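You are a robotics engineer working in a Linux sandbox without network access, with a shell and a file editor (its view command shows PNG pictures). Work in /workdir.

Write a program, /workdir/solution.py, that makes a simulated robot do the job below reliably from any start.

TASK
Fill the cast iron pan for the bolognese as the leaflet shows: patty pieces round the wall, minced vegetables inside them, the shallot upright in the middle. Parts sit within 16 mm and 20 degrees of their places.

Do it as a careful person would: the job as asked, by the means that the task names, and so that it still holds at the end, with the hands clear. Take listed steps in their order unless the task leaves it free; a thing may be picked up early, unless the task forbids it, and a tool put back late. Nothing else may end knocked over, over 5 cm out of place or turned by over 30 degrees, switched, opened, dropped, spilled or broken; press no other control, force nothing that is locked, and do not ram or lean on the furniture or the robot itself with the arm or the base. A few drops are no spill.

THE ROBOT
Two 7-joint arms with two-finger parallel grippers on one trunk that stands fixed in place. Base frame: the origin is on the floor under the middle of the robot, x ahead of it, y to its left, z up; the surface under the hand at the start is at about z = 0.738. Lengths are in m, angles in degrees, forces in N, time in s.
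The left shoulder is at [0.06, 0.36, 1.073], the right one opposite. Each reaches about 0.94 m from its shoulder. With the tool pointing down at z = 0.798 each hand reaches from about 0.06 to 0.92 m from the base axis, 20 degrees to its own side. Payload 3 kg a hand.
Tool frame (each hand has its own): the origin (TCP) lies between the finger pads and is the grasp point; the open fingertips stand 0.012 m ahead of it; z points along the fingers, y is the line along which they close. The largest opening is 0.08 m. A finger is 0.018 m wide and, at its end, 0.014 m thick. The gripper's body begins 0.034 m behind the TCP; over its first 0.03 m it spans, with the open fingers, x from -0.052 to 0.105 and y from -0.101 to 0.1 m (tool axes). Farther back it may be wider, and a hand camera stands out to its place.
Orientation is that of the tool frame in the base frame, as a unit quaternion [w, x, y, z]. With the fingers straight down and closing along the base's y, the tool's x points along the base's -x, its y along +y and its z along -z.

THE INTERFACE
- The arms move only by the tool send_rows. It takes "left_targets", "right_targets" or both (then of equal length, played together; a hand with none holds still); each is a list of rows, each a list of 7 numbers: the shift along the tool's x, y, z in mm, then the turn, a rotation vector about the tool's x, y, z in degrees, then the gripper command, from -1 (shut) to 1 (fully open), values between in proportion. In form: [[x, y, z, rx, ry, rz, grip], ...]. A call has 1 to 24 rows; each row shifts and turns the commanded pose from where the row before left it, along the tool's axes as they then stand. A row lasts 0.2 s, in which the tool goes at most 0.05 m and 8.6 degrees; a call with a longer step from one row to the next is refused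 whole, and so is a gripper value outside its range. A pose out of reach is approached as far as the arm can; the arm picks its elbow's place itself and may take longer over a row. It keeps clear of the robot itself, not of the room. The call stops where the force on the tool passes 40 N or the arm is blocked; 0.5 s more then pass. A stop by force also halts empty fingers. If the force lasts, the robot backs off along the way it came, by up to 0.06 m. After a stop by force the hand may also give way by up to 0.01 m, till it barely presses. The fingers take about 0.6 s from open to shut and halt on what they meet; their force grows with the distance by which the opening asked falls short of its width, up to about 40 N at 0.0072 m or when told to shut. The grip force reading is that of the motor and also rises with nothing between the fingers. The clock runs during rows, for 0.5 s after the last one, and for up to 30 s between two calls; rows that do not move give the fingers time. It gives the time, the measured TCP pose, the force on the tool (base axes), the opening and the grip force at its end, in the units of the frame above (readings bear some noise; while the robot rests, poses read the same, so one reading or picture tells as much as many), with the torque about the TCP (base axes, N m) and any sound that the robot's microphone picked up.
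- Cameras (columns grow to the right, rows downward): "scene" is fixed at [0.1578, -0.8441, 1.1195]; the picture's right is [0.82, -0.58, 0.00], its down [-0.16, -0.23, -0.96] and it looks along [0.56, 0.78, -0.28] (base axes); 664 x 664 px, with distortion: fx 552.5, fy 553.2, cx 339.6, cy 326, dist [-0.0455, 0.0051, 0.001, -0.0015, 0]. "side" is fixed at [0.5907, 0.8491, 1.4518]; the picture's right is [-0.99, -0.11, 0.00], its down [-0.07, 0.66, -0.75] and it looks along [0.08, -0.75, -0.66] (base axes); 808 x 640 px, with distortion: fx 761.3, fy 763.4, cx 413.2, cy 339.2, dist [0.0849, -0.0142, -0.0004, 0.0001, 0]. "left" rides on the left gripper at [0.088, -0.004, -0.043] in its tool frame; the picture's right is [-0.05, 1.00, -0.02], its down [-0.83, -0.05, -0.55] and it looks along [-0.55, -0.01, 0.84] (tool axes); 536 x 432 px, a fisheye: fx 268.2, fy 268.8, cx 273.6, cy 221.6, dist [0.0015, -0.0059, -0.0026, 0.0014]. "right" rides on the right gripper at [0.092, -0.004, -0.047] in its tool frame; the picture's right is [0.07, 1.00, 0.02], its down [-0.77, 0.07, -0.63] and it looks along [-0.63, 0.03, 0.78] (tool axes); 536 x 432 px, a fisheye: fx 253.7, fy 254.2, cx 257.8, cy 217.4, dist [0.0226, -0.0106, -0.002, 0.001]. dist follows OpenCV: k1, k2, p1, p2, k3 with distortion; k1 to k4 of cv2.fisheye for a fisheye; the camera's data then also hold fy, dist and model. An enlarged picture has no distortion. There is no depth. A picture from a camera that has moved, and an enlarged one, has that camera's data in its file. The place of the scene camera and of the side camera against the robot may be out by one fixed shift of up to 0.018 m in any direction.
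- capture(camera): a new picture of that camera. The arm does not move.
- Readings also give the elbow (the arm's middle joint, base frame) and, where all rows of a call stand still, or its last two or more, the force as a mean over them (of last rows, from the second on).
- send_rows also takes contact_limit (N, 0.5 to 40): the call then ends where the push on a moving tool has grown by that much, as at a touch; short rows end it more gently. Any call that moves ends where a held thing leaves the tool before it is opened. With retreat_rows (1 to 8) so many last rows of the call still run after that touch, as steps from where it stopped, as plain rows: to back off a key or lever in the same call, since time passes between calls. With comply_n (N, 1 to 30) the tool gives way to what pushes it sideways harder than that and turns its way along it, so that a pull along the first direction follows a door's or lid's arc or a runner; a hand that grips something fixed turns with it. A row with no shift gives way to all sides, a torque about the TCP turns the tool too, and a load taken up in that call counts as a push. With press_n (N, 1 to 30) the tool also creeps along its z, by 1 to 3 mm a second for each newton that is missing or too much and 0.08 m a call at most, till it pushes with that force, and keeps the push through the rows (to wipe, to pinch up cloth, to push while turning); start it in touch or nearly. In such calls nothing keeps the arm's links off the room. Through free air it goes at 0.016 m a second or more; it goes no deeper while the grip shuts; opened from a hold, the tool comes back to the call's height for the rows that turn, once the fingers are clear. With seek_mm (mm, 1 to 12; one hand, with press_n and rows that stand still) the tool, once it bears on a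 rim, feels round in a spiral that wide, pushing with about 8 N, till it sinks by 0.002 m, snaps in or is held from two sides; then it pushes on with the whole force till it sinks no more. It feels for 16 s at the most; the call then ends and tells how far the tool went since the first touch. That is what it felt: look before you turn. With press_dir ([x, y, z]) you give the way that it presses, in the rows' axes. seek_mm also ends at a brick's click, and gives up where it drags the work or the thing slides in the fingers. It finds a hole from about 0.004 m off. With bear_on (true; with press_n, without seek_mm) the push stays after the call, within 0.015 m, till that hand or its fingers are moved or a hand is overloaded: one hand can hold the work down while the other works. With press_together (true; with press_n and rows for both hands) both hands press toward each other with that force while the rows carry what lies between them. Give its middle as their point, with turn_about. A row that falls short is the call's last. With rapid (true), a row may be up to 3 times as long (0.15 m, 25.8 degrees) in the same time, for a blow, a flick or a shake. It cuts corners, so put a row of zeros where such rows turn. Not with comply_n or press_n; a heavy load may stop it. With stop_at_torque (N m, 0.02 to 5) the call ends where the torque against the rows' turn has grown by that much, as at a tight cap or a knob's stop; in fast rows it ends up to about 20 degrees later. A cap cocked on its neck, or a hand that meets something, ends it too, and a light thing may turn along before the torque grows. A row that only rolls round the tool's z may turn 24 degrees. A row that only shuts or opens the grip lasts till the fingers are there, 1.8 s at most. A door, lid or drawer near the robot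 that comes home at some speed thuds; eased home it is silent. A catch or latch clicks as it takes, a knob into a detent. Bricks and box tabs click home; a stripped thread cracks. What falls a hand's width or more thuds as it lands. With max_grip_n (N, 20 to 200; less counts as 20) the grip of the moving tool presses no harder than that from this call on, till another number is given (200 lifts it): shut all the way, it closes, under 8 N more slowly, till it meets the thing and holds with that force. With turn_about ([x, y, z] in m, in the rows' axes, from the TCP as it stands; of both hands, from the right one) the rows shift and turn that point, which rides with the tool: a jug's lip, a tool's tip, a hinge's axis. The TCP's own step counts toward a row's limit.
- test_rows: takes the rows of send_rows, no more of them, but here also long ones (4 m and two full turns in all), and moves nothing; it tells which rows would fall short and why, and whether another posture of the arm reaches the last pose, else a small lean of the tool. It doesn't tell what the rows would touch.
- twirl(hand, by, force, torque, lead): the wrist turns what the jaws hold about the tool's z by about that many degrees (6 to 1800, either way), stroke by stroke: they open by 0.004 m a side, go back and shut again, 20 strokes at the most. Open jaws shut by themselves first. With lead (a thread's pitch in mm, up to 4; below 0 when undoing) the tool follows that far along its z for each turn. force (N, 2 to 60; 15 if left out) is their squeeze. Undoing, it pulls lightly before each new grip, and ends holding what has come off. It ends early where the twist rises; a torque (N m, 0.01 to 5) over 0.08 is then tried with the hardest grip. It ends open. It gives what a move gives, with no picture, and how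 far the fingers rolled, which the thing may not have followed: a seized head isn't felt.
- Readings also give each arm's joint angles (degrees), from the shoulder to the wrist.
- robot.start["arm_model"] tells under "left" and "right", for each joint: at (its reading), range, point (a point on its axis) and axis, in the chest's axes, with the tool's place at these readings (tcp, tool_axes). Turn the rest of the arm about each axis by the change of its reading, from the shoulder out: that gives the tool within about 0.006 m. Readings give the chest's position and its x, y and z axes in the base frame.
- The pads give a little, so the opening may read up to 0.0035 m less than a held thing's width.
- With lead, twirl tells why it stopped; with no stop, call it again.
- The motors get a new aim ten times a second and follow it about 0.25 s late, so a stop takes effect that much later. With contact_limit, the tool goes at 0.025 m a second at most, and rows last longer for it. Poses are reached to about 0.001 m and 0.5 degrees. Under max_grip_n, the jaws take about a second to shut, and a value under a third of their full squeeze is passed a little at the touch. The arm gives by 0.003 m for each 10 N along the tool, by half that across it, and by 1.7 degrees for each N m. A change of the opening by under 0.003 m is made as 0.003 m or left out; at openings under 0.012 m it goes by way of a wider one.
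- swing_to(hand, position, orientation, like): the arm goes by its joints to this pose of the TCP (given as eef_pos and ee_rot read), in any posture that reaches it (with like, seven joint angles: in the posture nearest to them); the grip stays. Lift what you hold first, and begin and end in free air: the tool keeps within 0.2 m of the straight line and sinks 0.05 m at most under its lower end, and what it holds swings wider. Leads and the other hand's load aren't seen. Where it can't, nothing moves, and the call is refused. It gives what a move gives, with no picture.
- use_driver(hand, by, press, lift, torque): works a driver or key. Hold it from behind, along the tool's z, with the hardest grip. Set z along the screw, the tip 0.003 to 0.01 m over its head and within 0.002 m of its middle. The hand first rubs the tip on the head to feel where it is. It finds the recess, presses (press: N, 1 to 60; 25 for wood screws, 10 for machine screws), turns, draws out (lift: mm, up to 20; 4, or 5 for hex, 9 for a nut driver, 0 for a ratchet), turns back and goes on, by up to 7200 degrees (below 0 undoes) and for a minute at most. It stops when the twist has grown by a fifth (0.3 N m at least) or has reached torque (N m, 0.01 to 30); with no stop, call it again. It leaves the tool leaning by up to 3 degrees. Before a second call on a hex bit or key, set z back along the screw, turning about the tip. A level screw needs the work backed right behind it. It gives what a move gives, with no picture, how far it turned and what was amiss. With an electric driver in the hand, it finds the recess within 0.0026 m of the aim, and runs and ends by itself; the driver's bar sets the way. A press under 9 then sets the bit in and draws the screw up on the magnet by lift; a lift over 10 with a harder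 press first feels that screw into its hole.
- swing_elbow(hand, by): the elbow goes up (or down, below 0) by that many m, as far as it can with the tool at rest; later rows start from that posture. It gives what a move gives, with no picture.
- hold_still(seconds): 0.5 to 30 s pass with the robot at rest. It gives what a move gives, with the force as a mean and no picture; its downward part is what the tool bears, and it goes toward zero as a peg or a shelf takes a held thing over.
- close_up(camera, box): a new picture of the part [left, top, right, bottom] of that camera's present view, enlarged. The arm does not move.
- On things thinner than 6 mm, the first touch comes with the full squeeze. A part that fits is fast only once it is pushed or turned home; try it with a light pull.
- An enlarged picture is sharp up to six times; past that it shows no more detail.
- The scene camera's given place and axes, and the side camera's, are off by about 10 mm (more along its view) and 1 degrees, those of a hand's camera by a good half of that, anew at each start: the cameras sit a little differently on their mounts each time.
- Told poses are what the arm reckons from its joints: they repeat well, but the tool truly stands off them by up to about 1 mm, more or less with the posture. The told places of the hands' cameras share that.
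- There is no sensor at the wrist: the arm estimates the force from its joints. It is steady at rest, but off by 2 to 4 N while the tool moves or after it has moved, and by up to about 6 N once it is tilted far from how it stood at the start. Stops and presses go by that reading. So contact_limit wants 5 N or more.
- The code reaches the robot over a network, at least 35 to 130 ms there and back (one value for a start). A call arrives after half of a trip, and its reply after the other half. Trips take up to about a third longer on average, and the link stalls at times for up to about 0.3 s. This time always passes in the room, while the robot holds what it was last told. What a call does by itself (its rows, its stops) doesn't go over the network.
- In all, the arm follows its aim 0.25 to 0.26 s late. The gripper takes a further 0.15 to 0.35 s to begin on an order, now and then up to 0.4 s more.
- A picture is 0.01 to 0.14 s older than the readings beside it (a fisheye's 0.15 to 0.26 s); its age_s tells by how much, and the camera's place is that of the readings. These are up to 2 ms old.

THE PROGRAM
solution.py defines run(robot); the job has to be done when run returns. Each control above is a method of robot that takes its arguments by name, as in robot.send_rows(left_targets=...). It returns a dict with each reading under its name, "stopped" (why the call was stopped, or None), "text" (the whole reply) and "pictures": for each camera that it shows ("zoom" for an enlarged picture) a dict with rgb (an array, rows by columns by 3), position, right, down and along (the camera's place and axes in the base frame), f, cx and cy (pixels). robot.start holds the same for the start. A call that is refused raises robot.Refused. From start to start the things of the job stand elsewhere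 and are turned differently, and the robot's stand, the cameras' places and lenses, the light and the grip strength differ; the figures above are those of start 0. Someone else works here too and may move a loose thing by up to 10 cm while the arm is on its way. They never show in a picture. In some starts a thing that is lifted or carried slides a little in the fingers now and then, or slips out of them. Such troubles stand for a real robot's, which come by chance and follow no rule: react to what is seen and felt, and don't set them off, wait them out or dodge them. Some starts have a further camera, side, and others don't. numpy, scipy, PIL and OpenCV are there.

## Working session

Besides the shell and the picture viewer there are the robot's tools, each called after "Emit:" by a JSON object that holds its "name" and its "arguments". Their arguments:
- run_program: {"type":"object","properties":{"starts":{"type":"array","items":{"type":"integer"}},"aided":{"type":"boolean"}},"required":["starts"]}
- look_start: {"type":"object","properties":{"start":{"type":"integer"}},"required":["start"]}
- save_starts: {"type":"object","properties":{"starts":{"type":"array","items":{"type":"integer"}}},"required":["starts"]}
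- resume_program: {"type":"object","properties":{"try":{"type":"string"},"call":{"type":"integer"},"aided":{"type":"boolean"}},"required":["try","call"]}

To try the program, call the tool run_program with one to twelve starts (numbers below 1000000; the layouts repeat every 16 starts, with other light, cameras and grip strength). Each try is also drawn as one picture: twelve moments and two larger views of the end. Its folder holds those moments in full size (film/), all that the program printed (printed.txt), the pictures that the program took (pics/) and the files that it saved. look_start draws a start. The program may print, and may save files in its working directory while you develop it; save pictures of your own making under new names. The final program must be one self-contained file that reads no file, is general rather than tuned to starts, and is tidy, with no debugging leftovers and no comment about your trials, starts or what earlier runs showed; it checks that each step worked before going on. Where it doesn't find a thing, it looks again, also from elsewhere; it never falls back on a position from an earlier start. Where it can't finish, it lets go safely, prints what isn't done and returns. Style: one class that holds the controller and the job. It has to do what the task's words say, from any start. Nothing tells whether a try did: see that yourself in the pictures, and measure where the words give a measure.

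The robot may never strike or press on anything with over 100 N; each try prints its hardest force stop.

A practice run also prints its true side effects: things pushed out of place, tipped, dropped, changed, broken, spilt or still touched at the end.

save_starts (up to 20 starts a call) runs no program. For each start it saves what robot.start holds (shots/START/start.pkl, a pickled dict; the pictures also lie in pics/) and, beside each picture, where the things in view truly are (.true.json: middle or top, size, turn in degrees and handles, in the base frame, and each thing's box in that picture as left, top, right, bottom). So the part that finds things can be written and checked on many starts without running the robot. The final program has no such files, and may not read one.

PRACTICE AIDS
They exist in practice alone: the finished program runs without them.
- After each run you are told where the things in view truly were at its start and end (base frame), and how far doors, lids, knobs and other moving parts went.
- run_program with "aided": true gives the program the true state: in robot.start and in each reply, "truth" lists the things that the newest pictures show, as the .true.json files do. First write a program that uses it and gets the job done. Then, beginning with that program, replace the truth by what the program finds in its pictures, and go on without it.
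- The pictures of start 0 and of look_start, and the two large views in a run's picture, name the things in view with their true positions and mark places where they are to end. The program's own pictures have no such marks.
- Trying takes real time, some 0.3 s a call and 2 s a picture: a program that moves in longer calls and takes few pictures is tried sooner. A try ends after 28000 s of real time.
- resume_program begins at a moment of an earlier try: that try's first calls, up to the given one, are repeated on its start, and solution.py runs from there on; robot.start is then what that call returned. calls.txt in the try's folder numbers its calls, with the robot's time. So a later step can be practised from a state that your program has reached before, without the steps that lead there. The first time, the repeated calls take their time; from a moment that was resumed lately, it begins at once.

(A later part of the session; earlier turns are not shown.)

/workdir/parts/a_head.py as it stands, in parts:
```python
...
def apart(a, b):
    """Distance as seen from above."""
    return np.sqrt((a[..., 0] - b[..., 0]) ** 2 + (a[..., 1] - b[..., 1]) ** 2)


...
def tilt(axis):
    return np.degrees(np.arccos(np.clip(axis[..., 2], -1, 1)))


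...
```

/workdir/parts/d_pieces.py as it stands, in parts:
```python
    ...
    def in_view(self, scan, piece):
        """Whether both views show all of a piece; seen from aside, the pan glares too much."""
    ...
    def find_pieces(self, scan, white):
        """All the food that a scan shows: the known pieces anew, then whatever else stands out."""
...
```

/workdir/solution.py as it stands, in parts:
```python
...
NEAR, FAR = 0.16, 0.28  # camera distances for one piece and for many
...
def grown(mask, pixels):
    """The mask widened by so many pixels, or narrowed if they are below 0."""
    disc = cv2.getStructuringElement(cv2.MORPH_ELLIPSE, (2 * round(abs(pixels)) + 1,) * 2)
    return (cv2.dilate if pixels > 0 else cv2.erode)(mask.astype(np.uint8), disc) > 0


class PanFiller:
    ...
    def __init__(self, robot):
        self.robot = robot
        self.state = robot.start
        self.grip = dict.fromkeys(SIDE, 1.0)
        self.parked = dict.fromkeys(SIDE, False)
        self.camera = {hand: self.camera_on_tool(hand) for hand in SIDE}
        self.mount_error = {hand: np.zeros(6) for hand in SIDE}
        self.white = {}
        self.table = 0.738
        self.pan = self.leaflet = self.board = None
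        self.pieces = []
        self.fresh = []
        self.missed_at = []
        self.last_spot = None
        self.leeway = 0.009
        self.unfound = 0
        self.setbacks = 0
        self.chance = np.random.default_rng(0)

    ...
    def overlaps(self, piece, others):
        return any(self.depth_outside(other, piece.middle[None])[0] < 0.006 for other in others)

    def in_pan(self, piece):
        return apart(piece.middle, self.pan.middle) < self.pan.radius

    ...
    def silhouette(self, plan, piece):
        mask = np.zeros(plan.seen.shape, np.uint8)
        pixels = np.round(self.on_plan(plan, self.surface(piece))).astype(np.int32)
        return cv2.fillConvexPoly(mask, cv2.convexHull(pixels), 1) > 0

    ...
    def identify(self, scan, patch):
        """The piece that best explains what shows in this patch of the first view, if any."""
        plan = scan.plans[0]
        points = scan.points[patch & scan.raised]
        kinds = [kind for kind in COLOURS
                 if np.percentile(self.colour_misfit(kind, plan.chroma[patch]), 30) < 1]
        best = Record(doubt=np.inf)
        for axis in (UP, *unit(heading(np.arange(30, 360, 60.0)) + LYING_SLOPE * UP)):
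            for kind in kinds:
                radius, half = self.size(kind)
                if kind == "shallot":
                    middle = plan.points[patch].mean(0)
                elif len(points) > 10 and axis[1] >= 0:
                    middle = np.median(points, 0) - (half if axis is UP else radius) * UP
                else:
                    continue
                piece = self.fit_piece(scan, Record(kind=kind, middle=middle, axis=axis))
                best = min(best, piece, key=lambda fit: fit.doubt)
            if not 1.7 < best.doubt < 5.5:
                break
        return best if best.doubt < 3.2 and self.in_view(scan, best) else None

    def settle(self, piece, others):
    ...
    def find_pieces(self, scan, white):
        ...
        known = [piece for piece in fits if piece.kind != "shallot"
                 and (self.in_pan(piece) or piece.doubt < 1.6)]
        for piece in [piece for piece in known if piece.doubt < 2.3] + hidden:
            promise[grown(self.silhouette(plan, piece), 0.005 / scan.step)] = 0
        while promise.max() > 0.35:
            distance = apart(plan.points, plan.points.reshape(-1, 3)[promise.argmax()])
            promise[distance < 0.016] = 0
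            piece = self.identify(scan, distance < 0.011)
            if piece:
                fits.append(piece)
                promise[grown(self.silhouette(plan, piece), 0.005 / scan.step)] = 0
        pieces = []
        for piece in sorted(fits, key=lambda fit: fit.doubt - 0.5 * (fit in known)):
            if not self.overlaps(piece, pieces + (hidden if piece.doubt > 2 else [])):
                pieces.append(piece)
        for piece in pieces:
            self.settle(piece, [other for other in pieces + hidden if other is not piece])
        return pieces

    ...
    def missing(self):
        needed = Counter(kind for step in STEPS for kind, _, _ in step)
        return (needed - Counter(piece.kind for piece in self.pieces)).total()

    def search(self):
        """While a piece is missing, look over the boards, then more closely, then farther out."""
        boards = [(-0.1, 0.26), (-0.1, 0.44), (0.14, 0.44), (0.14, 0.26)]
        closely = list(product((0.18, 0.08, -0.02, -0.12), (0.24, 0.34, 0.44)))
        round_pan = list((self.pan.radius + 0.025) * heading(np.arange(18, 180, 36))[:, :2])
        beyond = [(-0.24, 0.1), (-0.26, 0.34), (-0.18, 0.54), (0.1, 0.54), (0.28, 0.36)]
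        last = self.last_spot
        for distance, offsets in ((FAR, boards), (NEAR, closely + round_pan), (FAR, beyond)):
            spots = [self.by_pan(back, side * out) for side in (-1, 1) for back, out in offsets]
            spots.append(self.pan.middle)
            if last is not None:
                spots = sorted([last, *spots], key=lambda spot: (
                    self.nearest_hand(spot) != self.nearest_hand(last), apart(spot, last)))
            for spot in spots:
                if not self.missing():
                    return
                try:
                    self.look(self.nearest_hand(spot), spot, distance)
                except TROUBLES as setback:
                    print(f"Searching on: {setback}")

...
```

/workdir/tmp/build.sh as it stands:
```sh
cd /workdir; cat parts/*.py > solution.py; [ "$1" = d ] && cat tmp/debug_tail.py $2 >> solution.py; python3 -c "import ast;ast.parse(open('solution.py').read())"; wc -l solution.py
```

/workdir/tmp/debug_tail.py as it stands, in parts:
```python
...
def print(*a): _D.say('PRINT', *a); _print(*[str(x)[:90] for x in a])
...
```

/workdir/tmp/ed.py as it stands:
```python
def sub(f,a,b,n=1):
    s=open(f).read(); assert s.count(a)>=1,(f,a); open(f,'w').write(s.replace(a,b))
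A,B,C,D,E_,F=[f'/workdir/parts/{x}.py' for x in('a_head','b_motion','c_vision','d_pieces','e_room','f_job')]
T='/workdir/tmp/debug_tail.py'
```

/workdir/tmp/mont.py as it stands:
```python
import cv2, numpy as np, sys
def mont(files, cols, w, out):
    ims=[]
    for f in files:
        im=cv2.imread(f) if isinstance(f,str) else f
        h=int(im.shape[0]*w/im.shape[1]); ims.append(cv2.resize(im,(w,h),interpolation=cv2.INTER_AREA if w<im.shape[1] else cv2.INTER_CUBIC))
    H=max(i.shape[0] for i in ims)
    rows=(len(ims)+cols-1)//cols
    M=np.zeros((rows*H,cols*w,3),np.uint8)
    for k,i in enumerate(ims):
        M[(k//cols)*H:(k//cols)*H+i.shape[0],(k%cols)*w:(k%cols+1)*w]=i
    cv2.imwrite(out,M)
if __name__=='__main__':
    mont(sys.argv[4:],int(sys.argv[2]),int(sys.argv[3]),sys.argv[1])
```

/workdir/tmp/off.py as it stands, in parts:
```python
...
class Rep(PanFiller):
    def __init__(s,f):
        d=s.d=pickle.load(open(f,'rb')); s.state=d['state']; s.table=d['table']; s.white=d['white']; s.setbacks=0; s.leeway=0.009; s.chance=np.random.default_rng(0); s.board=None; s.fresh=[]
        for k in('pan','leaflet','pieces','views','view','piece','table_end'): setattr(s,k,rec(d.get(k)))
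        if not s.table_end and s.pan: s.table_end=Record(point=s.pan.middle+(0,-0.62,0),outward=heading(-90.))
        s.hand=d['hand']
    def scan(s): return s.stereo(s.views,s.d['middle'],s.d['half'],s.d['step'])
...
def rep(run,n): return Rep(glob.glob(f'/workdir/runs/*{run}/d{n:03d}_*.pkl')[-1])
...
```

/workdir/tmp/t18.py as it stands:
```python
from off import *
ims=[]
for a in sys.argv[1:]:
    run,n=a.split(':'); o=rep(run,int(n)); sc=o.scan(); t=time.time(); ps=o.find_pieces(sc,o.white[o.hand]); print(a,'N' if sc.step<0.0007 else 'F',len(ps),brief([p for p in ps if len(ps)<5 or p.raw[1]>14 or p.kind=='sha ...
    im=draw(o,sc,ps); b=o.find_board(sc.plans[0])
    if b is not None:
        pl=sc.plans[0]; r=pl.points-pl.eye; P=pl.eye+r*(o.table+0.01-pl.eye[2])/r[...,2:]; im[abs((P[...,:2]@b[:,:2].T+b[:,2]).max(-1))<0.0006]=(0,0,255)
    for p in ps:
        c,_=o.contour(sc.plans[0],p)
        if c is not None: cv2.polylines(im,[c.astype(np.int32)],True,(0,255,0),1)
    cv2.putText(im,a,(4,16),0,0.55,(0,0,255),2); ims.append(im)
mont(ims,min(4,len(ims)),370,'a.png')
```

Emit:
{"name": "run_program", "arguments": {"starts": [7025,7027,7028,7026], "aided": true}}

```text
start 7025: the program ran to its end; ended at 1272 s after 821 calls; force stops 0; side effects: none; picture: runs/041_start7025/film.png
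truly, at the start (base frame, m): cast iron pan middle [0.658, -0.194, 0.777], turned -94.0 degrees; patty piece middle [0.525, -0.611, 0.768], turned 64.0 degrees; patty piece middle [0.565, 0.025, 0.768], turned -136.0 degrees; patty piece middle [0.64, -0.555, 0.768], turned 100.0 degrees; patty piece middle [0.527, 0.109, 0.768], turned -143.0 degrees; patty piece middle [0.672, -0.646, 0.768], turned 25.0 degrees; patty piece middle [0.648, 0.088, 0.768], turned -171.0 degrees; patty piece middle [0.777, -0.621, 0.768], turned 51.0 degrees; patty piece middle [0.642, 0.161, 0.768], turned -108.0 degrees; patty piece middle [0.639, -0.444, 0.768], turned -126.0 degrees; patty piece middle [0.628, 0.239, 0.768], turned 72.0 degrees; minced carrot portion middle [0.821, -0.487, 0.767], turned -32.0 degrees; minced celery portion middle [0.727, 0.067, 0.767], turned 15.0 degrees; minced onion portion middle [0.808, -0.546, 0.767], turned -22.0 degrees; minced carrot portion middle [0.746, -0.542, 0.767], turned 46.0 degrees; minced celery portion middle [0.861, 0.128, 0.757], turned -175.0 degrees
truly, at the end (base frame, m): cast iron pan middle [0.658, -0.194, 0.777], turned -94.0 degrees; patty piece middle [0.759, -0.167, 0.763], turned -45.0 degrees; patty piece middle [0.593, -0.276, 0.763], turned -167.0 degrees; patty piece middle [0.755, -0.232, 0.763], turned -170.0 degrees; patty piece middle [0.559, -0.153, 0.763], turned -162.0 degrees; patty piece middle [0.716, -0.28, 0.763], turned 54.0 degrees; patty piece middle [0.662, -0.091, 0.763], turned 178.0 degrees; patty piece middle [0.729, -0.112, 0.763], turned 90.0 degrees; patty piece middle [0.555, -0.221, 0.763], turned -138.0 degrees; patty piece middle [0.651, -0.3, 0.763], turned -6.0 degrees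; patty piece middle [0.601, -0.106, 0.763], turned 62.0 degrees; minced carrot portion middle [0.661, -0.145, 0.762], turned -2.0 degrees; minced celery portion middle [0.697, -0.22, 0.762], turned -35.0 degrees; minced onion portion middle [0.701, -0.172, 0.762], turned 8.0 degrees; minced carrot portion middle [0.657, -0.241, 0.762], turned 68.0 degrees; minced celery portion middle [0.62, -0.168, 0.762], turned -175.0 degrees
The pan is filled.

start 7027: the program ran to its end; ended at 1652 s after 1059 calls; force stops 0; side effects: none; picture: runs/041_start7027/film.png
truly, at the start (base frame, m): cast iron pan middle [0.739, -0.146, 0.761], turned -72.0 degrees; patty piece middle [0.632, -0.492, 0.754], turned 66.0 degrees; patty piece middle [0.524, 0.265, 0.754], turned 94.0 degrees; patty piece middle [0.711, -0.587, 0.754], turned -117.0 degrees; patty piece middle [0.556, 0.127, 0.754], turned 108.0 degrees; patty piece middle [0.905, -0.491, 0.754], turned 128.0 degrees; patty piece middle [0.55, 0.022, 0.749], turned -157.0 degrees; patty piece middle [0.718, -0.501, 0.754], turned -160.0 degrees; patty piece middle [0.668, 0.27, 0.754], turned -86.0 degrees; patty piece middle [0.637, -0.446, 0.754], turned -113.0 degrees; patty piece middle [0.664, 0.089, 0.754], turned -55.0 degrees; minced carrot portion middle [0.786, 0.214, 0.753], turned 33.0 degrees; minced celery portion middle [0.844, -0.461, 0.753], turned 28.0 degrees; minced onion portion middle [0.738, -0.35, 0.748], turned -93.0 degrees; minced carrot portion middle [0.718, 0.271, 0.753], turned -180.0 degrees; minced celery portion middle [0.793, -0.539, 0.753], turned 21.0 degrees
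truly, at the end (base frame, m): cast iron pan middle [0.739, -0.146, 0.761], turned -72.0 degrees; patty piece middle [0.769, -0.05, 0.749], turned 105.0 degrees; patty piece middle [0.823, -0.204, 0.749], turned 54.0 degrees; patty piece middle [0.772, -0.24, 0.749], turned -97.0 degrees; patty piece middle [0.657, -0.09, 0.749], turned 98.0 degrees; patty piece middle [0.819, -0.086, 0.749], turned 177.0 degrees; patty piece middle [0.638, -0.151, 0.749], turned -78.0 degrees; patty piece middle [0.837, -0.144, 0.749], turned -80.0 degrees; patty piece middle [0.708, -0.052, 0.749], turned -105.0 degrees; patty piece middle [0.66, -0.206, 0.749], turned -122.0 degrees; patty piece middle [0.711, -0.242, 0.749], turned -85.0 degrees; minced carrot portion middle [0.725, -0.108, 0.748], turned 4.0 degrees; minced celery portion middle [0.696, -0.138, 0.748], turned 158.0 degrees; minced onion portion middle [0.71, -0.18, 0.748], turned 39.0 degrees; minced carrot portion middle [0.751, -0.19, 0.748], turned 140.0 degrees; minced celery portion middle [0.783, -0.155, 0.748], turned 51.0 degrees
Searching on: the right hand has no view of a spot
The pan is filled.

start 7028: the program ran to its end; ended at 1158 s after 727 calls; force stops 0; side effects: none; picture: runs/041_start7028/film.png
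truly, at the start (base frame, m): cast iron pan middle [0.684, 0.041, 0.773], turned -81.0 degrees; patty piece middle [0.561, -0.186, 0.767], turned 86.0 degrees; patty piece middle [0.606, 0.418, 0.767], turned 78.0 degrees; patty piece middle [0.608, -0.412, 0.767], turned 63.0 degrees; patty piece middle [0.588, 0.373, 0.767], turned -98.0 degrees; patty piece middle [0.887, -0.255, 0.756], turned -60.0 degrees; patty piece middle [0.639, 0.264, 0.767], turned 22.0 degrees; patty piece middle [0.66, -0.408, 0.767], turned -82.0 degrees; patty piece middle [0.673, 0.379, 0.767], turned -81.0 degrees; patty piece middle [0.787, -0.308, 0.767], turned 176.0 degrees; patty piece middle [0.661, 0.456, 0.767], turned 3.0 degrees; minced carrot portion middle [0.76, -0.375, 0.766], turned -129.0 degrees; minced celery portion middle [0.788, -0.243, 0.766], turned 105.0 degrees; minced onion portion middle [0.8, 0.286, 0.766], turned 96.0 degrees; minced carrot portion middle [0.839, 0.523, 0.766], turned -97.0 degrees; minced celery portion middle [0.781, -0.173, 0.766], turned 41.0 degrees
truly, at the end (base frame, m): cast iron pan middle [0.684, 0.041, 0.773], turned -81.0 degrees; patty piece middle [0.592, 0.055, 0.761], turned 76.0 degrees; patty piece middle [0.727, 0.124, 0.761], turned -12.0 degrees; patty piece middle [0.75, -0.028, 0.761], turned 143.0 degrees; patty piece middle [0.779, 0.022, 0.761], turned 43.0 degrees; patty piece middle [0.639, -0.046, 0.761], turned 169.0 degrees; patty piece middle [0.67, 0.132, 0.761], turned 10.0 degrees; patty piece middle [0.598, -0.001, 0.761], turned -42.0 degrees; patty piece middle [0.768, 0.081, 0.761], turned -101.0 degrees; patty piece middle [0.698, -0.055, 0.761], turned -164.0 degrees; patty piece middle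 [0.617, 0.106, 0.761], turned -28.0 degrees; minced carrot portion middle [0.688, -0.004, 0.76], turned -99.0 degrees; minced celery portion middle [0.725, 0.023, 0.76], turned 126.0 degrees; minced onion portion middle [0.65, 0.013, 0.76], turned 66.0 degrees; minced carrot portion middle [0.677, 0.081, 0.76], turned -87.0 degrees; minced celery portion middle [0.644, 0.055, 0.76], turned 61.0 degrees
The pan is filled.

start 7026: the program ran to its end; ended at 1214 s after 771 calls; force stops 0; side effects: none; picture: runs/041_start7026/film.png
truly, at the start (base frame, m): cast iron pan middle [0.642, -0.071, 0.762], turned -97.0 degrees; patty piece middle [0.563, -0.398, 0.753], turned 102.0 degrees; patty piece middle [0.555, 0.332, 0.753], turned 130.0 degrees; patty piece middle [0.657, -0.368, 0.753], turned -13.0 degrees; patty piece middle [0.495, 0.253, 0.753], turned -152.0 degrees; patty piece middle [0.495, -0.397, 0.753], turned 127.0 degrees; patty piece middle [0.49, 0.305, 0.753], turned 52.0 degrees; patty piece middle [0.712, -0.516, 0.753], turned 31.0 degrees; patty piece middle [0.629, 0.147, 0.753], turned -44.0 degrees; patty piece middle [0.715, -0.471, 0.753], turned 92.0 degrees; patty piece middle [0.544, 0.231, 0.753], turned 117.0 degrees; minced carrot portion middle [0.719, -0.405, 0.752], turned -18.0 degrees; minced celery portion middle [0.565, -0.492, 0.752], turned 58.0 degrees; minced onion portion middle [0.761, 0.342, 0.752], turned 65.0 degrees; minced carrot portion middle [0.612, -0.431, 0.752], turned -17.0 degrees; minced celery portion middle [0.699, 0.352, 0.752], turned -9.0 degrees
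truly, at the end (base frame, m): cast iron pan middle [0.642, -0.071, 0.762], turned -97.0 degrees; patty piece middle [0.57, -0.147, 0.749], turned 132.0 degrees; patty piece middle [0.541, -0.092, 0.749], turned 90.0 degrees; patty piece middle [0.689, -0.165, 0.749], turned 19.0 degrees; patty piece middle [0.59, 0.019, 0.749], turned -171.0 degrees; patty piece middle [0.742, -0.052, 0.749], turned -53.0 degrees; patty piece middle [0.71, 0.004, 0.749], turned -18.0 degrees; patty piece middle [0.732, -0.116, 0.749], turned 69.0 degrees; patty piece middle [0.547, -0.031, 0.749], turned -15.0 degrees; patty piece middle [0.629, -0.17, 0.749], turned 112.0 degrees; patty piece middle [0.653, 0.03, 0.749], turned 77.0 degrees; minced carrot portion middle [0.645, -0.024, 0.748], turned 12.0 degrees; minced celery portion middle [0.679, -0.098, 0.748], turned 88.0 degrees; minced onion portion middle [0.684, -0.055, 0.748], turned 34.0 degrees; minced carrot portion middle [0.635, -0.117, 0.748], turned 23.0 degrees; minced celery portion middle [0.603, -0.044, 0.748], turned -36.0 degrees
The pan is filled.
```

```bash
cd /workdir; for d in runs/041_*; do echo == $d; head -8 $d/log.txt | grep -v FITPAN | cut -c1-90; grep FITPAN $d/log.txt | sed 's/.*FITPAN//; s/  */ /g; s/ 0\. \]/]/' | tr '\n' ';'; echo; grep -c "RIM False" $d/log.txt; grep -E "PRINT|SOUND|OTHER" $d/log.txt; done
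```

```text
== runs/041_start7025
[76] STOP right stopped in row 5 (right hand): the force on the tool changed by as much as
[76] CREEP [-0.3  1.3 59.3] [ 0.2  1.7 34.8] 0.1 [-1.6, 1.3, 0.3]
[78] STOP right stopped in row 4 (right hand): the force on the tool changed by as much as
[78] CREEP [ 0.2  1.7 34.8] [ 0.4  1.7 34.8] 0.1 [-1.5, 0.9, 0.0]
[88] PAN [ 0.658 -0.194  0.   ] 0.1498 -93.5 table 0.7453 leaf [ 0.828 -0.203  0.745] 0.22
 [ 0.66 -0.196] 0.1526 -93.5; [ 0.661 -0.196] 0.1525 -93.5; [ 0.658 -0.194] 0.1498 -93.5; [ 0.659 -0.194] 0.1511 -94.0; [ 0.659 -0.194] 0.1511 -94.0; [ 0.657 -0.194] 0.1512 -94.0; [ 0.658 -0.197] 0.1487 -94.0; [ 0.657 -0.195] 0.1508 -94.5; [ 0.659 -0.194] 0.151 -94.0; [ 0.659 -0.194] 0.1513 -94.0; [ 0.658 -0.195] 0.1508 -94.0; [ 0.657 -0.194] 0.1507 -94.0; [ 0.657 -0.195] 0.1507 -94.0; [ 0.659 -0.194] 0.151 -94.0; [ 0.657 -0.195] 0.1508 -94.5; [ 0.657 -0.195] 0.1512 -94.5; [ 0.658 -0.198] 0.1492 -94.0; [ 0.659 -0.194] 0.1512 -94.0; [ 0.659 -0.194] 0.1512 -94.0; [ 0.657 -0.195] 0.1508 -94.5; [ 0.659 -0.193] 0.1517 -93.5;
1
[1258] PRINT The pan is filled.
== runs/041_start7026
[80] STOP right stopped in row 18 (right hand): the force on the tool changed by as much a
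[80] CREEP [-1.7  0.3 59.9] [-1.8  0.3 20.7] 0.3 [-0.5, 0.9, -0.3]
[82] STOP right stopped in row 4 (right hand): the force on the tool changed by as much as
[82] CREEP [-1.8  0.3 20.7] [-1.7  0.7 20.7] 0.3 [-0.4, -0.3, -1.2]
[93] PAN [ 0.64  -0.072  0.   ] 0.1461 -97.0 table 0.7312 leaf [ 0.806 -0.063  0.731] 0.20
 [ 0.638 -0.073] 0.1435 -97.0; [ 0.638 -0.072] 0.1437 -97.0; [ 0.64 -0.072] 0.1461 -97.0; [ 0.641 -0.07] 0.1469 -97.0; [ 0.64 -0.071] 0.1469 -97.0; [ 0.641 -0.071] 0.1467 -97.5; [ 0.641 -0.072] 0.1466 -97.0; [ 0.641 -0.072] 0.1468 -96.5; [ 0.642 -0.07] 0.1468 -97.0; [ 0.64 -0.071] 0.1468 -97.0; [ 0.642 -0.075] 0.145 -97.0; [ 0.642 -0.072] 0.1466 -97.0; [ 0.641 -0.073] 0.1467 -97.0; [ 0.641 -0.072] 0.1466 -97.0; [ 0.639 -0.072] 0.1456 -97.0; [ 0.641 -0.072] 0.1467 -97.0; [ 0.64 -0.071] 0.1468 -97.0; [ 0.641 -0.07] 0.147 -97.0; [ 0.642 -0.07] 0.1469 -97.0; [ 0.642 -0.07] 0.1469 -97.0;
0
[1200] PRINT The pan is filled.
== runs/041_start7027
[80] STOP right stopped in row 19 (right hand): the force on the tool changed by as much a
[80] CREEP [-1.  -0.4 59.2] [-1.   0.7 21.2] 0.0 [2.0, 0.6, -0.5]
[81] STOP right stopped in row 4 (right hand): the force on the tool changed by as much as
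[81] CREEP [-1.   0.7 21.2] [-1.1  0.5 21.2] 0.0 [2.1, 0.5, 0.2]
[92] PAN [ 0.74  -0.147  0.   ] 0.1402 -71.0 table 0.7317 leaf [ 0.927 -0.131  0.732] 0.20
 [ 0.735 -0.146] 0.1378 -71.0; [ 0.736 -0.146] 0.1379 -71.0; [ 0.74 -0.147] 0.1402 -71.0; [ 0.742 -0.147] 0.1401 -72.5; [ 0.74 -0.146] 0.1411 -71.5; [ 0.741 -0.147] 0.1408 -71.5; [ 0.74 -0.148] 0.1407 -71.5; [ 0.741 -0.148] 0.1399 -72.0; [ 0.74 -0.146] 0.1411 -71.5; [ 0.74 -0.146] 0.1411 -71.5; [ 0.741 -0.147] 0.1408 -71.5; [ 0.742 -0.147] 0.1399 -72.5; [ 0.739 -0.147] 0.1408 -71.5; [ 0.74 -0.148] 0.1406 -72.0; [ 0.741 -0.147] 0.1407 -72.0; [ 0.741 -0.147] 0.1407 -72.0; [ 0.74 -0.146] 0.1411 -71.5; [ 0.74 -0.147] 0.1409 -72.0; [ 0.74 -0.146] 0.1411 -71.5; [ 0.74 -0.148] 0.1408 -71.5; [ 0.74 -0.146] 0.1412 -71.5;
0
[518] PRINT Searching on: the right hand has no view of a spot
[1636] PRINT The pan is filled.
== runs/041_start7028
[75] STOP right stopped in row 6 (right hand): the force on the tool changed by as much as
[75] CREEP [-0.  -0.6 59.9] [ 0.4 -0.6 34.5] 0.2 [0.5, 0.2, 1.8]
[77] STOP right stopped in row 5 (right hand): the force on the tool changed by as much as
[77] CREEP [ 0.4 -0.6 34.5] [ 0.4 -0.1 34.4] 0.2 [0.3, 0.4, 1.1]
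[88] PAN [0.683 0.04  0.   ] 0.1346 -81.5 table 0.7449 leaf [0.899 0.043 0.745] 0.219 60.0
 [0.687 0.042] 0.1373 -81.5; [0.686 0.042] 0.1371 -81.5; [0.683 0.04] 0.1346 -81.5; [0.682 0.042] 0.1363 -81.5; [0.684 0.042] 0.1363 -81.5; [0.684 0.043] 0.136 -80.5; [0.684 0.04] 0.1364 -81.5; [0.684 0.041] 0.1365 -81.5; [0.683 0.041] 0.1363 -81.5; [0.684 0.042] 0.1365 -81.0; [0.684 0.041] 0.1366 -81.5; [0.684 0.041] 0.1367 -81.5; [0.684 0.041] 0.1366 -82.0; [0.684 0.041] 0.1366 -81.0; [0.684 0.041] 0.1367 -81.0; [0.684 0.041] 0.1365 -81.5; [0.685 0.043] 0.1356 -81.0; [0.682 0.043] 0.1364 -81.0; [0.684 0.042] 0.1366 -81.0; [0.684 0.042] 0.1366 -81.5;
0
[1142] PRINT The pan is filled.
```

```bash
cd /workdir; grep -E "LOOK|TAKE" runs/041_start7027/log.txt | sed -E 's/ pa\([^)]*\)//g' | grep -E "on\(|sh\(|ca\(|ce\(|TAKE (left|right) (on|sh|ca|ce)" | cut -c1-175 | head -70
```

```text
[100] LOOK d2 F 1.7s ce(0.793,-0.540 z9.7 t7 D0.7) ce(0.845,-0.462 z9.7 t3 D0.9) on(0.739,-0.351 z4.5 t24 D1.3)
[109] LOOK d3 F 3.5s ce(0.792,-0.540 z10.6 t6 D0.9)
[123] LOOK d4 F 0.5s ce(0.843,-0.462 z9.6 t7 D0.9)
[130] LOOK d5 F 1.1s ce(0.844,-0.463 z9.3 t6 D0.9)
[143] LOOK d6 F 4.4s ca(0.718,0.272 z8.8 t7 D1.0) on(0.792,0.081 z9.5 t1 D1.0)
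[154] LOOK d7 F 2.3s ca(0.718,0.270 z8.0 t2 D1.3)
[164] LOOK d8 F 0.8s ca(0.787,0.213 z9.9 t4 D0.7) ca(0.717,0.271 z9.5 t3 D1.5) sh(0.875,0.269 z0.2 t0 D1.3)
[172] LOOK d9 F 0.5s on(0.791,0.080 z7.3 t3 D0.8) ca(0.786,0.213 z8.4 t8 D0.9) sh(0.875,0.269 z0.2 t0 D1.5)
[217] LOOK d14 N 0.1s ce(0.843,-0.462 z9.9 t3 D0.5)
[224] LOOK d15 N 0.3s ce(0.843,-0.462 z9.8 t3 D0.5)
[239] LOOK d17 N 0.3s on(0.738,-0.351 z5.1 t31 D0.8)
[246] LOOK d18 N 0.6s ce(0.793,-0.540 z9.5 t0 D0.6)
[254] LOOK d19 N 0.6s ce(0.792,-0.539 z9.5 t2 D0.6)
[301] LOOK d25 N 0.1s on(0.739,-0.351 z5.8 t29 D0.7)
[335] LOOK d29 N 0.3s sh(0.875,0.268 z-0.1 t0 D1.1)
[343] LOOK d30 N 0.7s sh(0.875,0.269 z-0.2 t0 D1.2)
[352] LOOK d31 N 0.6s on(0.791,0.081 z9.5 t3 D0.6) ca(0.787,0.213 z9.6 t3 D0.8)
[360] LOOK d32 N 0.1s ca(0.787,0.213 z9.4 t3 D0.7)
[367] LOOK d33 N 0.2s ca(0.718,0.271 z9.1 t4 D0.8)
[389] LOOK d36 N 0.8s ca(0.718,0.271 z9.6 t1 D0.5)
[491] LOOK d46 F 0.9s on(0.739,-0.352 z5.3 t25 D1.8)
[518] LOOK d49 F 0.4s ce(0.792,-0.540 z10.2 t6 D0.8)
[583] LOOK d54 F 0.3s on(0.739,-0.352 z5.3 t29 D1.5)
[663] LOOK d59 N 0.4s ce(0.793,-0.540 z9.8 t1 D0.7)
[758] LOOK d66 F 1.0s on(0.740,-0.353 z5.4 t29 D1.3)
[838] LOOK d71 N 0.4s ca(0.718,0.271 z9.0 t5 D0.9)
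[1144] LOOK d90 F 1.5s on(0.740,-0.352 z5.2 t28 D1.3)
[1156] LOOK d91 N 0.1s on(0.739,-0.352 z5.4 t29 D0.6)
[1156] TAKE right onion [ 0.739 -0.352  0.748] t29 -> [ 0.711 -0.18   0.747] cost 6.2 slack 12 lean 5/30 rise 8.3/10.5
[1209] LOOK d94 F 1.1s on(0.709,-0.181 z4.0 t5 D1.0)
[1220] LOOK d95 N 0.1s ce(0.792,-0.540 z10.5 t2 D0.5)
[1220] TAKE right celery [ 0.792 -0.54   0.752] t0 -> [ 0.783 -0.155  0.747] cost 2.1 slack 12 lean 0/0 rise 6.0/7.0
[1262] LOOK d98 F 0.7s ce(0.784,-0.156 z3.4 t18 D1.1) on(0.709,-0.182 z2.2 t10 D1.4)
[1273] LOOK d99 N 0.1s ce(0.843,-0.462 z9.3 t4 D0.5)
[1273] TAKE right celery [ 0.843 -0.462  0.752] t0 -> [ 0.696 -0.139  0.747] cost 3.3 slack 12 lean 6/6 rise 6.0/7.0
[1329] LOOK d102 F 0.7s ce(0.696,-0.139 z4.1 t7 D0.8) ce(0.783,-0.156 z5.0 t7 D0.8) on(0.709,-0.181 z3.4 t7 D1.0)
[1343] LOOK d103 N 0.1s ca(0.787,0.213 z9.2 t4 D0.6)
[1343] TAKE left carrot [0.787 0.213 0.752] t0 -> [ 0.725 -0.105  0.747] cost 11.8 slack 12 lean 12/12 rise 9.5/14.5
[1386] LOOK d106 F 0.7s ce(0.783,-0.156 z4.0 t3 D0.7) ca(0.725,-0.109 z3.6 t1 D0.7) ce(0.696,-0.138 z3.5 t7 D0.7) on(0.709,-0.182 z3.1 t11 D1.1)
[1396] LOOK d107 N 0.1s on(0.791,0.080 z9.9 t2 D0.7)
[1396] TAKE left onion [0.791 0.08  0.752] t0 -> [ 0.768 -0.114  0.747] cost 14.4 slack 12 lean 24/24 rise 9.5/10.5
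[1450] LOOK d110 F 0.8s ce(0.783,-0.155 z3.3 t7 D0.8) on(0.771,-0.117 z3.9 t3 D0.9) ca(0.724,-0.108 z3.8 t5 D0.9) ce(0.695,-0.138 z3.7 t2 D1.0) on(0.708,-0.181 z2.6 t10 D1.1)
[1460] LOOK d111 N 0.2s ca(0.718,0.270 z9.5 t2 D0.5)
[1460] TAKE left carrot [0.718 0.27  0.752] t0 -> [ 0.531 -0.176  0.742] cost 14.1 slack 12 lean 0/0 rise 6.0/7.0
[1504] LOOK d114 F 1.1s ce(0.783,-0.156 z4.8 t0 D0.7) ca(0.725,-0.109 z5.2 t2 D0.8) on(0.772,-0.118 z4.5 t2 D0.8) ce(0.696,-0.139 z4.4 t2 D0.8) on(0.709,-0.181 z3.7 t13 D1.1)
[1520] LOOK d115 N 0.1s ca(0.532,-0.177 z0.2 t3 D1.0)
[1520] TAKE right carrot [ 0.532 -0.177  0.742] t0 -> [ 0.754 -0.189  0.747] cost 9.2 slack 12 lean 6/6 rise 9.5/14.5
[1568] LOOK d118 F 3.3s on(0.710,-0.181 z4.7 t2 D0.7) ca(0.725,-0.109 z5.1 t7 D0.8) ce(0.697,-0.139 z4.8 t5 D0.8) on(0.773,-0.118 z4.8 t5 D0.9) ca(0.752,-0.191 z4.9 t0 D1.0) c
[1585] LOOK d119 N 0.6s sh(0.875,0.269 z-0.2 t0 D1.1)
[1585] TAKE left shallot [0.875 0.269 0.756] t0 -> [ 0.74  -0.147  0.761] cost 7.1 slack 12 lean 30/30 rise 9.5/10.5
[1629] LOOK d122 F 1.1s ce(0.696,-0.139 z4.4 t2 D0.8) ca(0.725,-0.108 z5.1 t6 D0.8) on(0.772,-0.117 z4.4 t2 D0.9) ca(0.750,-0.190 z4.6 t3 D0.9) ce(0.783,-0.155 z4.6 t11 D1.0) 
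[1644] LOOK d123 F 3.4s on(0.710,-0.181 z6.1 t2 D0.7) ca(0.725,-0.109 z5.9 t8 D0.9) ce(0.783,-0.156 z5.9 t2 D0.9) ca(0.751,-0.190 z6.0 t5 D0.9) ce(0.697,-0.139 z6.1 t2 D1.0) o
```

```bash
cd /workdir; grep -E "LOOK" runs/041_start7027/log.txt | head -53 | grep -E "pa\(" | sed -E 's/ (on|ca|ce|sh)\([^)]*\)//g' | cut -c1-190; grep -E "TAKE.*patty" runs/041_start7027/log.txt | cut -c1-100
```

```text
[100] LOOK d2 F 1.7s pa(0.713,-0.588 z10.1 t2 D1.1) pa(0.628,-0.494 z10.0 t2 D1.4) pa(0.637,-0.447 z10.0 t2 D1.6) pa(0.720,-0.503 z9.9 t1 D1.6)
[109] LOOK d3 F 3.5s pa(0.637,-0.445 z9.9 t1 D1.3) pa(0.713,-0.587 z9.7 t2 D1.5) pa(0.719,-0.502 z9.7 t2 D1.5) pa(0.630,-0.493 z10.0 t1 D2.0)
[123] LOOK d4 F 0.5s pa(0.905,-0.492 z9.6 t7 D1.4)
[130] LOOK d5 F 1.1s pa(0.905,-0.494 z9.9 t3 D1.1)
[143] LOOK d6 F 4.4s pa(0.665,0.090 z9.3 t5 D1.2) pa(0.669,0.272 z9.1 t8 D1.4) pa(0.555,0.126 z9.2 t6 D1.5)
[154] LOOK d7 F 2.3s pa(0.669,0.271 z8.2 t3 D1.3) pa(0.521,0.263 z8.2 t4 D1.7)
[224] LOOK d15 N 0.3s pa(0.904,-0.494 z10.4 t2 D1.3)
[246] LOOK d18 N 0.6s pa(0.718,-0.502 z9.6 t3 D1.4)
[254] LOOK d19 N 0.6s pa(0.711,-0.587 z10.2 t2 D1.3)
[262] LOOK d20 N 0.5s pa(0.629,-0.494 z10.1 t3 D1.1) pa(0.636,-0.446 z9.9 t3 D1.6)
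[269] LOOK d21 N 0.4s pa(0.629,-0.494 z10.5 t4 D1.3) pa(0.718,-0.502 z10.1 t2 D1.4)
[276] LOOK d22 N 0.2s pa(0.712,-0.586 z10.4 t4 D1.1)
[375] LOOK d34 N 0.1s pa(0.664,0.090 z8.8 t5 D1.2)
[389] LOOK d36 N 0.8s pa(0.669,0.271 z9.2 t1 D1.0)
[398] LOOK d37 N 2.8s pa(0.556,0.126 z10.1 t3 D1.1) pa(0.665,0.091 z9.0 t8 D2.3)
[408] LOOK d38 N 0.3s pa(0.556,0.125 z9.7 t5 D0.9) pa(0.523,0.264 z10.4 t3 D1.5)
[415] LOOK d39 N 0.1s pa(0.522,0.263 z9.7 t3 D1.6)
[499] LOOK d47 F 2.0s pa(0.629,-0.493 z9.8 t6 D2.1)
[509] LOOK d48 F 1.2s pa(0.713,-0.586 z8.9 t8 D1.4)
[528] LOOK d50 F 0.5s pa(0.551,0.021 z6.2 t24 D2.2)
[539] LOOK d51 N 0.2s pa(0.712,-0.587 z10.9 t4 D1.0)
[583] LOOK d54 F 0.3s pa(0.773,-0.241 z5.1 t4 D1.4)
[598] LOOK d55 N 0.1s pa(0.556,0.126 z10.0 t3 D1.2)
[647] LOOK d58 F 0.3s pa(0.657,-0.092 z4.6 t4 D1.2) pa(0.773,-0.240 z4.8 t1 D1.2)
[539] TAKE right patty [ 0.712 -0.587  0.753] t0 -> [ 0.772 -0.24   0.748] cost 3.6 slack 12 lean 0/
[598] TAKE left patty [0.556 0.126 0.753] t0 -> [ 0.659 -0.09   0.748] cost 5.2 slack 12 lean 6/6 ri
[663] TAKE right patty [ 0.718 -0.502  0.753] t0 -> [ 0.838 -0.145  0.748] cost 4.8 slack 12 lean 18
[717] TAKE right patty [ 0.637 -0.446  0.753] t0 -> [ 0.661 -0.206  0.748] cost 5.0 slack 12 lean 6/
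[771] TAKE right patty [ 0.63  -0.493  0.753] t0 -> [ 0.768 -0.052  0.748] cost 9.1 slack 12 lean 0/
[838] TAKE left patty [0.669 0.271 0.753] t0 -> [ 0.707 -0.054  0.748] cost 3.8 slack 12 lean 0/0 ri
[904] TAKE left patty [0.55  0.021 0.748] t22 -> [ 0.641 -0.149  0.748] cost 6.5 slack 12 lean 22/0 
[983] TAKE right patty [0.522 0.264 0.753] t0 -> [ 0.82  -0.204  0.748] cost 7.1 slack 12 lean 0/0 r
[1045] TAKE right patty [0.664 0.089 0.753] t0 -> [ 0.711 -0.241  0.748] cost 6.3 slack 12 lean 0/0 
[1097] TAKE right patty [ 0.904 -0.493  0.753] t0 -> [ 0.818 -0.088  0.748] cost 15.5 slack 12 lean 
```

```bash
cd /workdir/tmp; export OMP_NUM_THREADS=1 OPENBLAS_NUM_THREADS=1; python3 t18.py 041_start7027:6 041_start7027:37 041_start7027:50 041_start7027:75; cat > t61.py <<'E'
from off import *
o=rep('041_start7027',6); sc=o.scan()
fp=o.fit_piece
def f(scan,p):
    r=fp(scan,p)
    if apart(r.middle,np.array([0.55,0.022,0]))<0.03: print(r.kind,r.middle.round(3),tilt(r.axis).round(),r.doubt,o.in_view(scan,r))
    return r
o.fit_piece=f; o.find_pieces(sc,o.white[o.hand])
E
python3 t61.py
```

```text
041_start7027:6 F 5 
041_start7027:37 N 2 pa(0.556,0.126 z10.1 t3 D1.1) pa(0.665,0.091 z9.0 t8 D2.3)
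041_start7027:50 F 1 pa(0.551,0.021 z6.2 t24 D2.2)
041_start7027:75 N 1 pa(0.550,0.021 z4.4 t22 D1.8)
patty [0.55 0.02 0.75] 21.0 2.1580739936288436 False
patty [0.55 0.02 0.74] 42.0 3.0859333460999796 False
patty [0.55 0.03 0.74] 87.0 5.332525522200312 True
patty [0.55 0.02 0.75] 21.0 2.09047648966892 False
patty [0.55 0.02 0.75] 21.0 2.1033145520473395 False
patty [0.56 0.02 0.74] 66.0 5.0069771668617875 True
patty [0.55 0.03 0.74] 86.0 5.010522166932925 True
patty [0.55 0.02 0.74] 87.0 5.275628253876342 True
patty [0.55 0.02 0.75] 20.0 2.449367941735441 False
patty [0.55 0.02 0.74] 78.0 4.937320583542873 True
patty [0.55 0.03 0.74] 87.0 5.488253621990594 True
patty [0.55 0.02 0.75] 37.0 2.6960175831616215 True
patty [0.55 0.02 0.75] 21.0 2.2279916685783356 False
patty [0.55 0.03 0.74] 67.0 6.51602123615468 True
patty [0.55 0.03 0.74] 66.0 6.394323437446916 True
patty [0.55 0.02 0.74] 87.0 5.153360963763792 True
patty [0.55 0.03 0.74] 64.0 6.902341391316695 True
carrot [0.55 0.03 0.75] 68.0 6.278758720543691 True
patty [0.55 0.02 0.75] 21.0 2.233104197698669 False
patty [0.55 0.03 0.74] 88.0 5.295579267027659 True
patty [0.55 0.02 0.74] 75.0 4.792168602722544 True
patty [0.55 0.02 0.75] 23.0 2.075641726187536 False
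patty [0.55 0.02 0.75] 22.0 2.099799852720196 False
patty [0.55 0.02 0.74] 47.0 3.1043961736159456 False
patty [0.55 0.03 0.74] 80.0 5.1112031224900525 True
patty [0.55 0.03 0.74] 87.0 5.471274262424521 True
```

View /workdir/tmp/a.png

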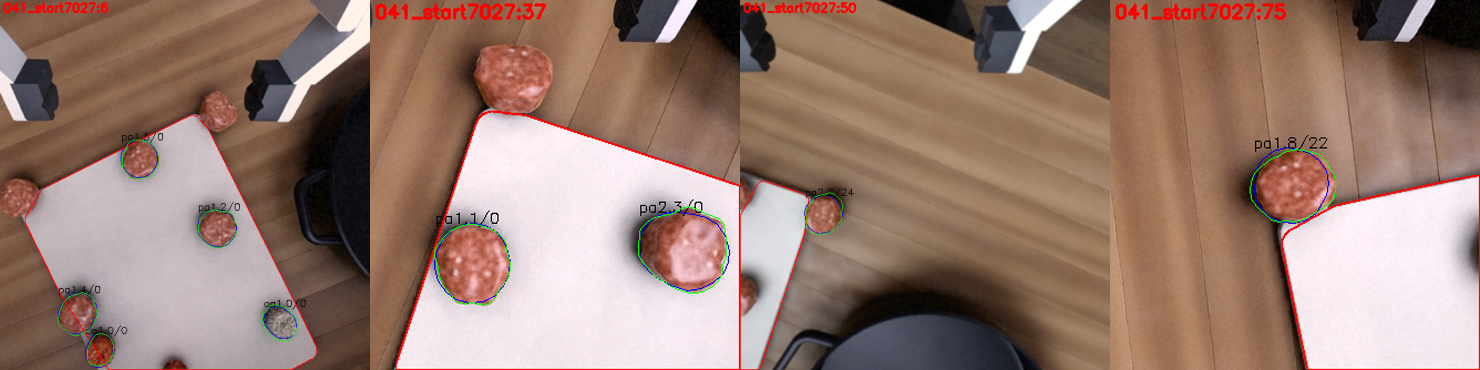

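```bash
cd /workdir/tmp; export OMP_NUM_THREADS=1 OPENBLAS_NUM_THREADS=1; python3 - <<'E'
from ed import *
sub(D,'''        return best if best.doubt < 3.2 and self.in_view(scan, best) else None
''','''        return best if best.doubt < 3.2 else None
''')
sub(D,'''            if piece:
                fits.append(piece)
                promise[grown(self.silhouette(plan, piece), 0.005 / scan.step)] = 0
''','''            if piece and self.in_view(scan, piece):
                fits.append(piece)
                promise[grown(self.silhouette(plan, piece), 0.005 / scan.step)] = 0
            elif piece and not self.in_pan(piece) and not self.overlaps(piece, self.glimpses):
                self.glimpses.append(piece)
''')
sub(A,'''        self.missed_at = []
''','''        self.glimpses = []
        self.missed_at = []
''')
sub(F,'''        """While a piece is missing, look over the boards, then more closely, then farther out."""
''','''        """While a piece is missing, look over the boards, then more closely, then farther out.

        Each round begins with what the one before has seen only in part.
        """
''')
sub(F,'''        last = self.last_spot
        for distance, offsets in ((FAR, boards), (NEAR, closely + round_pan), (FAR, beyond)):
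''','''        rounds = ((FAR, boards), (NEAR, closely + round_pan), (FAR, beyond), (NEAR, []))
        last, self.glimpses = self.last_spot, []
        for distance, offsets in rounds:
''')
sub(F,'''            for spot in spots:
                if not self.missing():
''','''            unknown = [piece for piece in self.glimpses if not self.overlaps(piece, self.pieces)]
            self.glimpses = []
            for spot in [piece.middle for piece in unknown] + spots:
                if not self.missing():
''')
sub('/workdir/tmp/off.py','s.board=None; s.fresh=[]','s.board=None; s.fresh=[]; s.glimpses=[]; s.missed_at=[]')
E
cat > t62.py <<'E'
from off import *
for n in list(range(2,10))+[37,38,39,47]:
    o=rep('041_start7027',n); sc=o.scan(); o.find_pieces(sc,o.white[o.hand]); print(n,[(g.kind,g.middle[:2].round(3).tolist(),round(g.doubt,1)) for g in o.glimpses])
E
python3 t62.py; sh build.sh; awk 'length>100' ../solution.py; sh build.sh d
cat > chk.py <<'E'
# usage: chk.py  (reads pasted numbers) - not used by the program
E
rm chk.py
```

```text
2 []
3 [('patty', [0.905, -0.494], np.float64(2.7))]
4 []
5 []
6 [('patty', [0.552, 0.021], np.float64(2.1)), ('patty', [0.522, 0.264], np.float64(2.2)), ('carrot', [0.783, 0.211], np.float64(3.1))]
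7 [('carrot', [0.788, 0.212], np.float64(1.1)), ('patty', [0.664, 0.09], np.float64(1.8))]
8 []
9 [('carrot', [0.717, 0.272], np.float64(1.0))]
37 [('patty', [0.551, 0.021], np.float64(1.7))]
38 [('patty', [0.524, 0.265], np.float64(1.5))]
39 []
47 [('patty', [0.714, -0.589], np.float64(1.8))]
1451 solution.py
1520 solution.py
```

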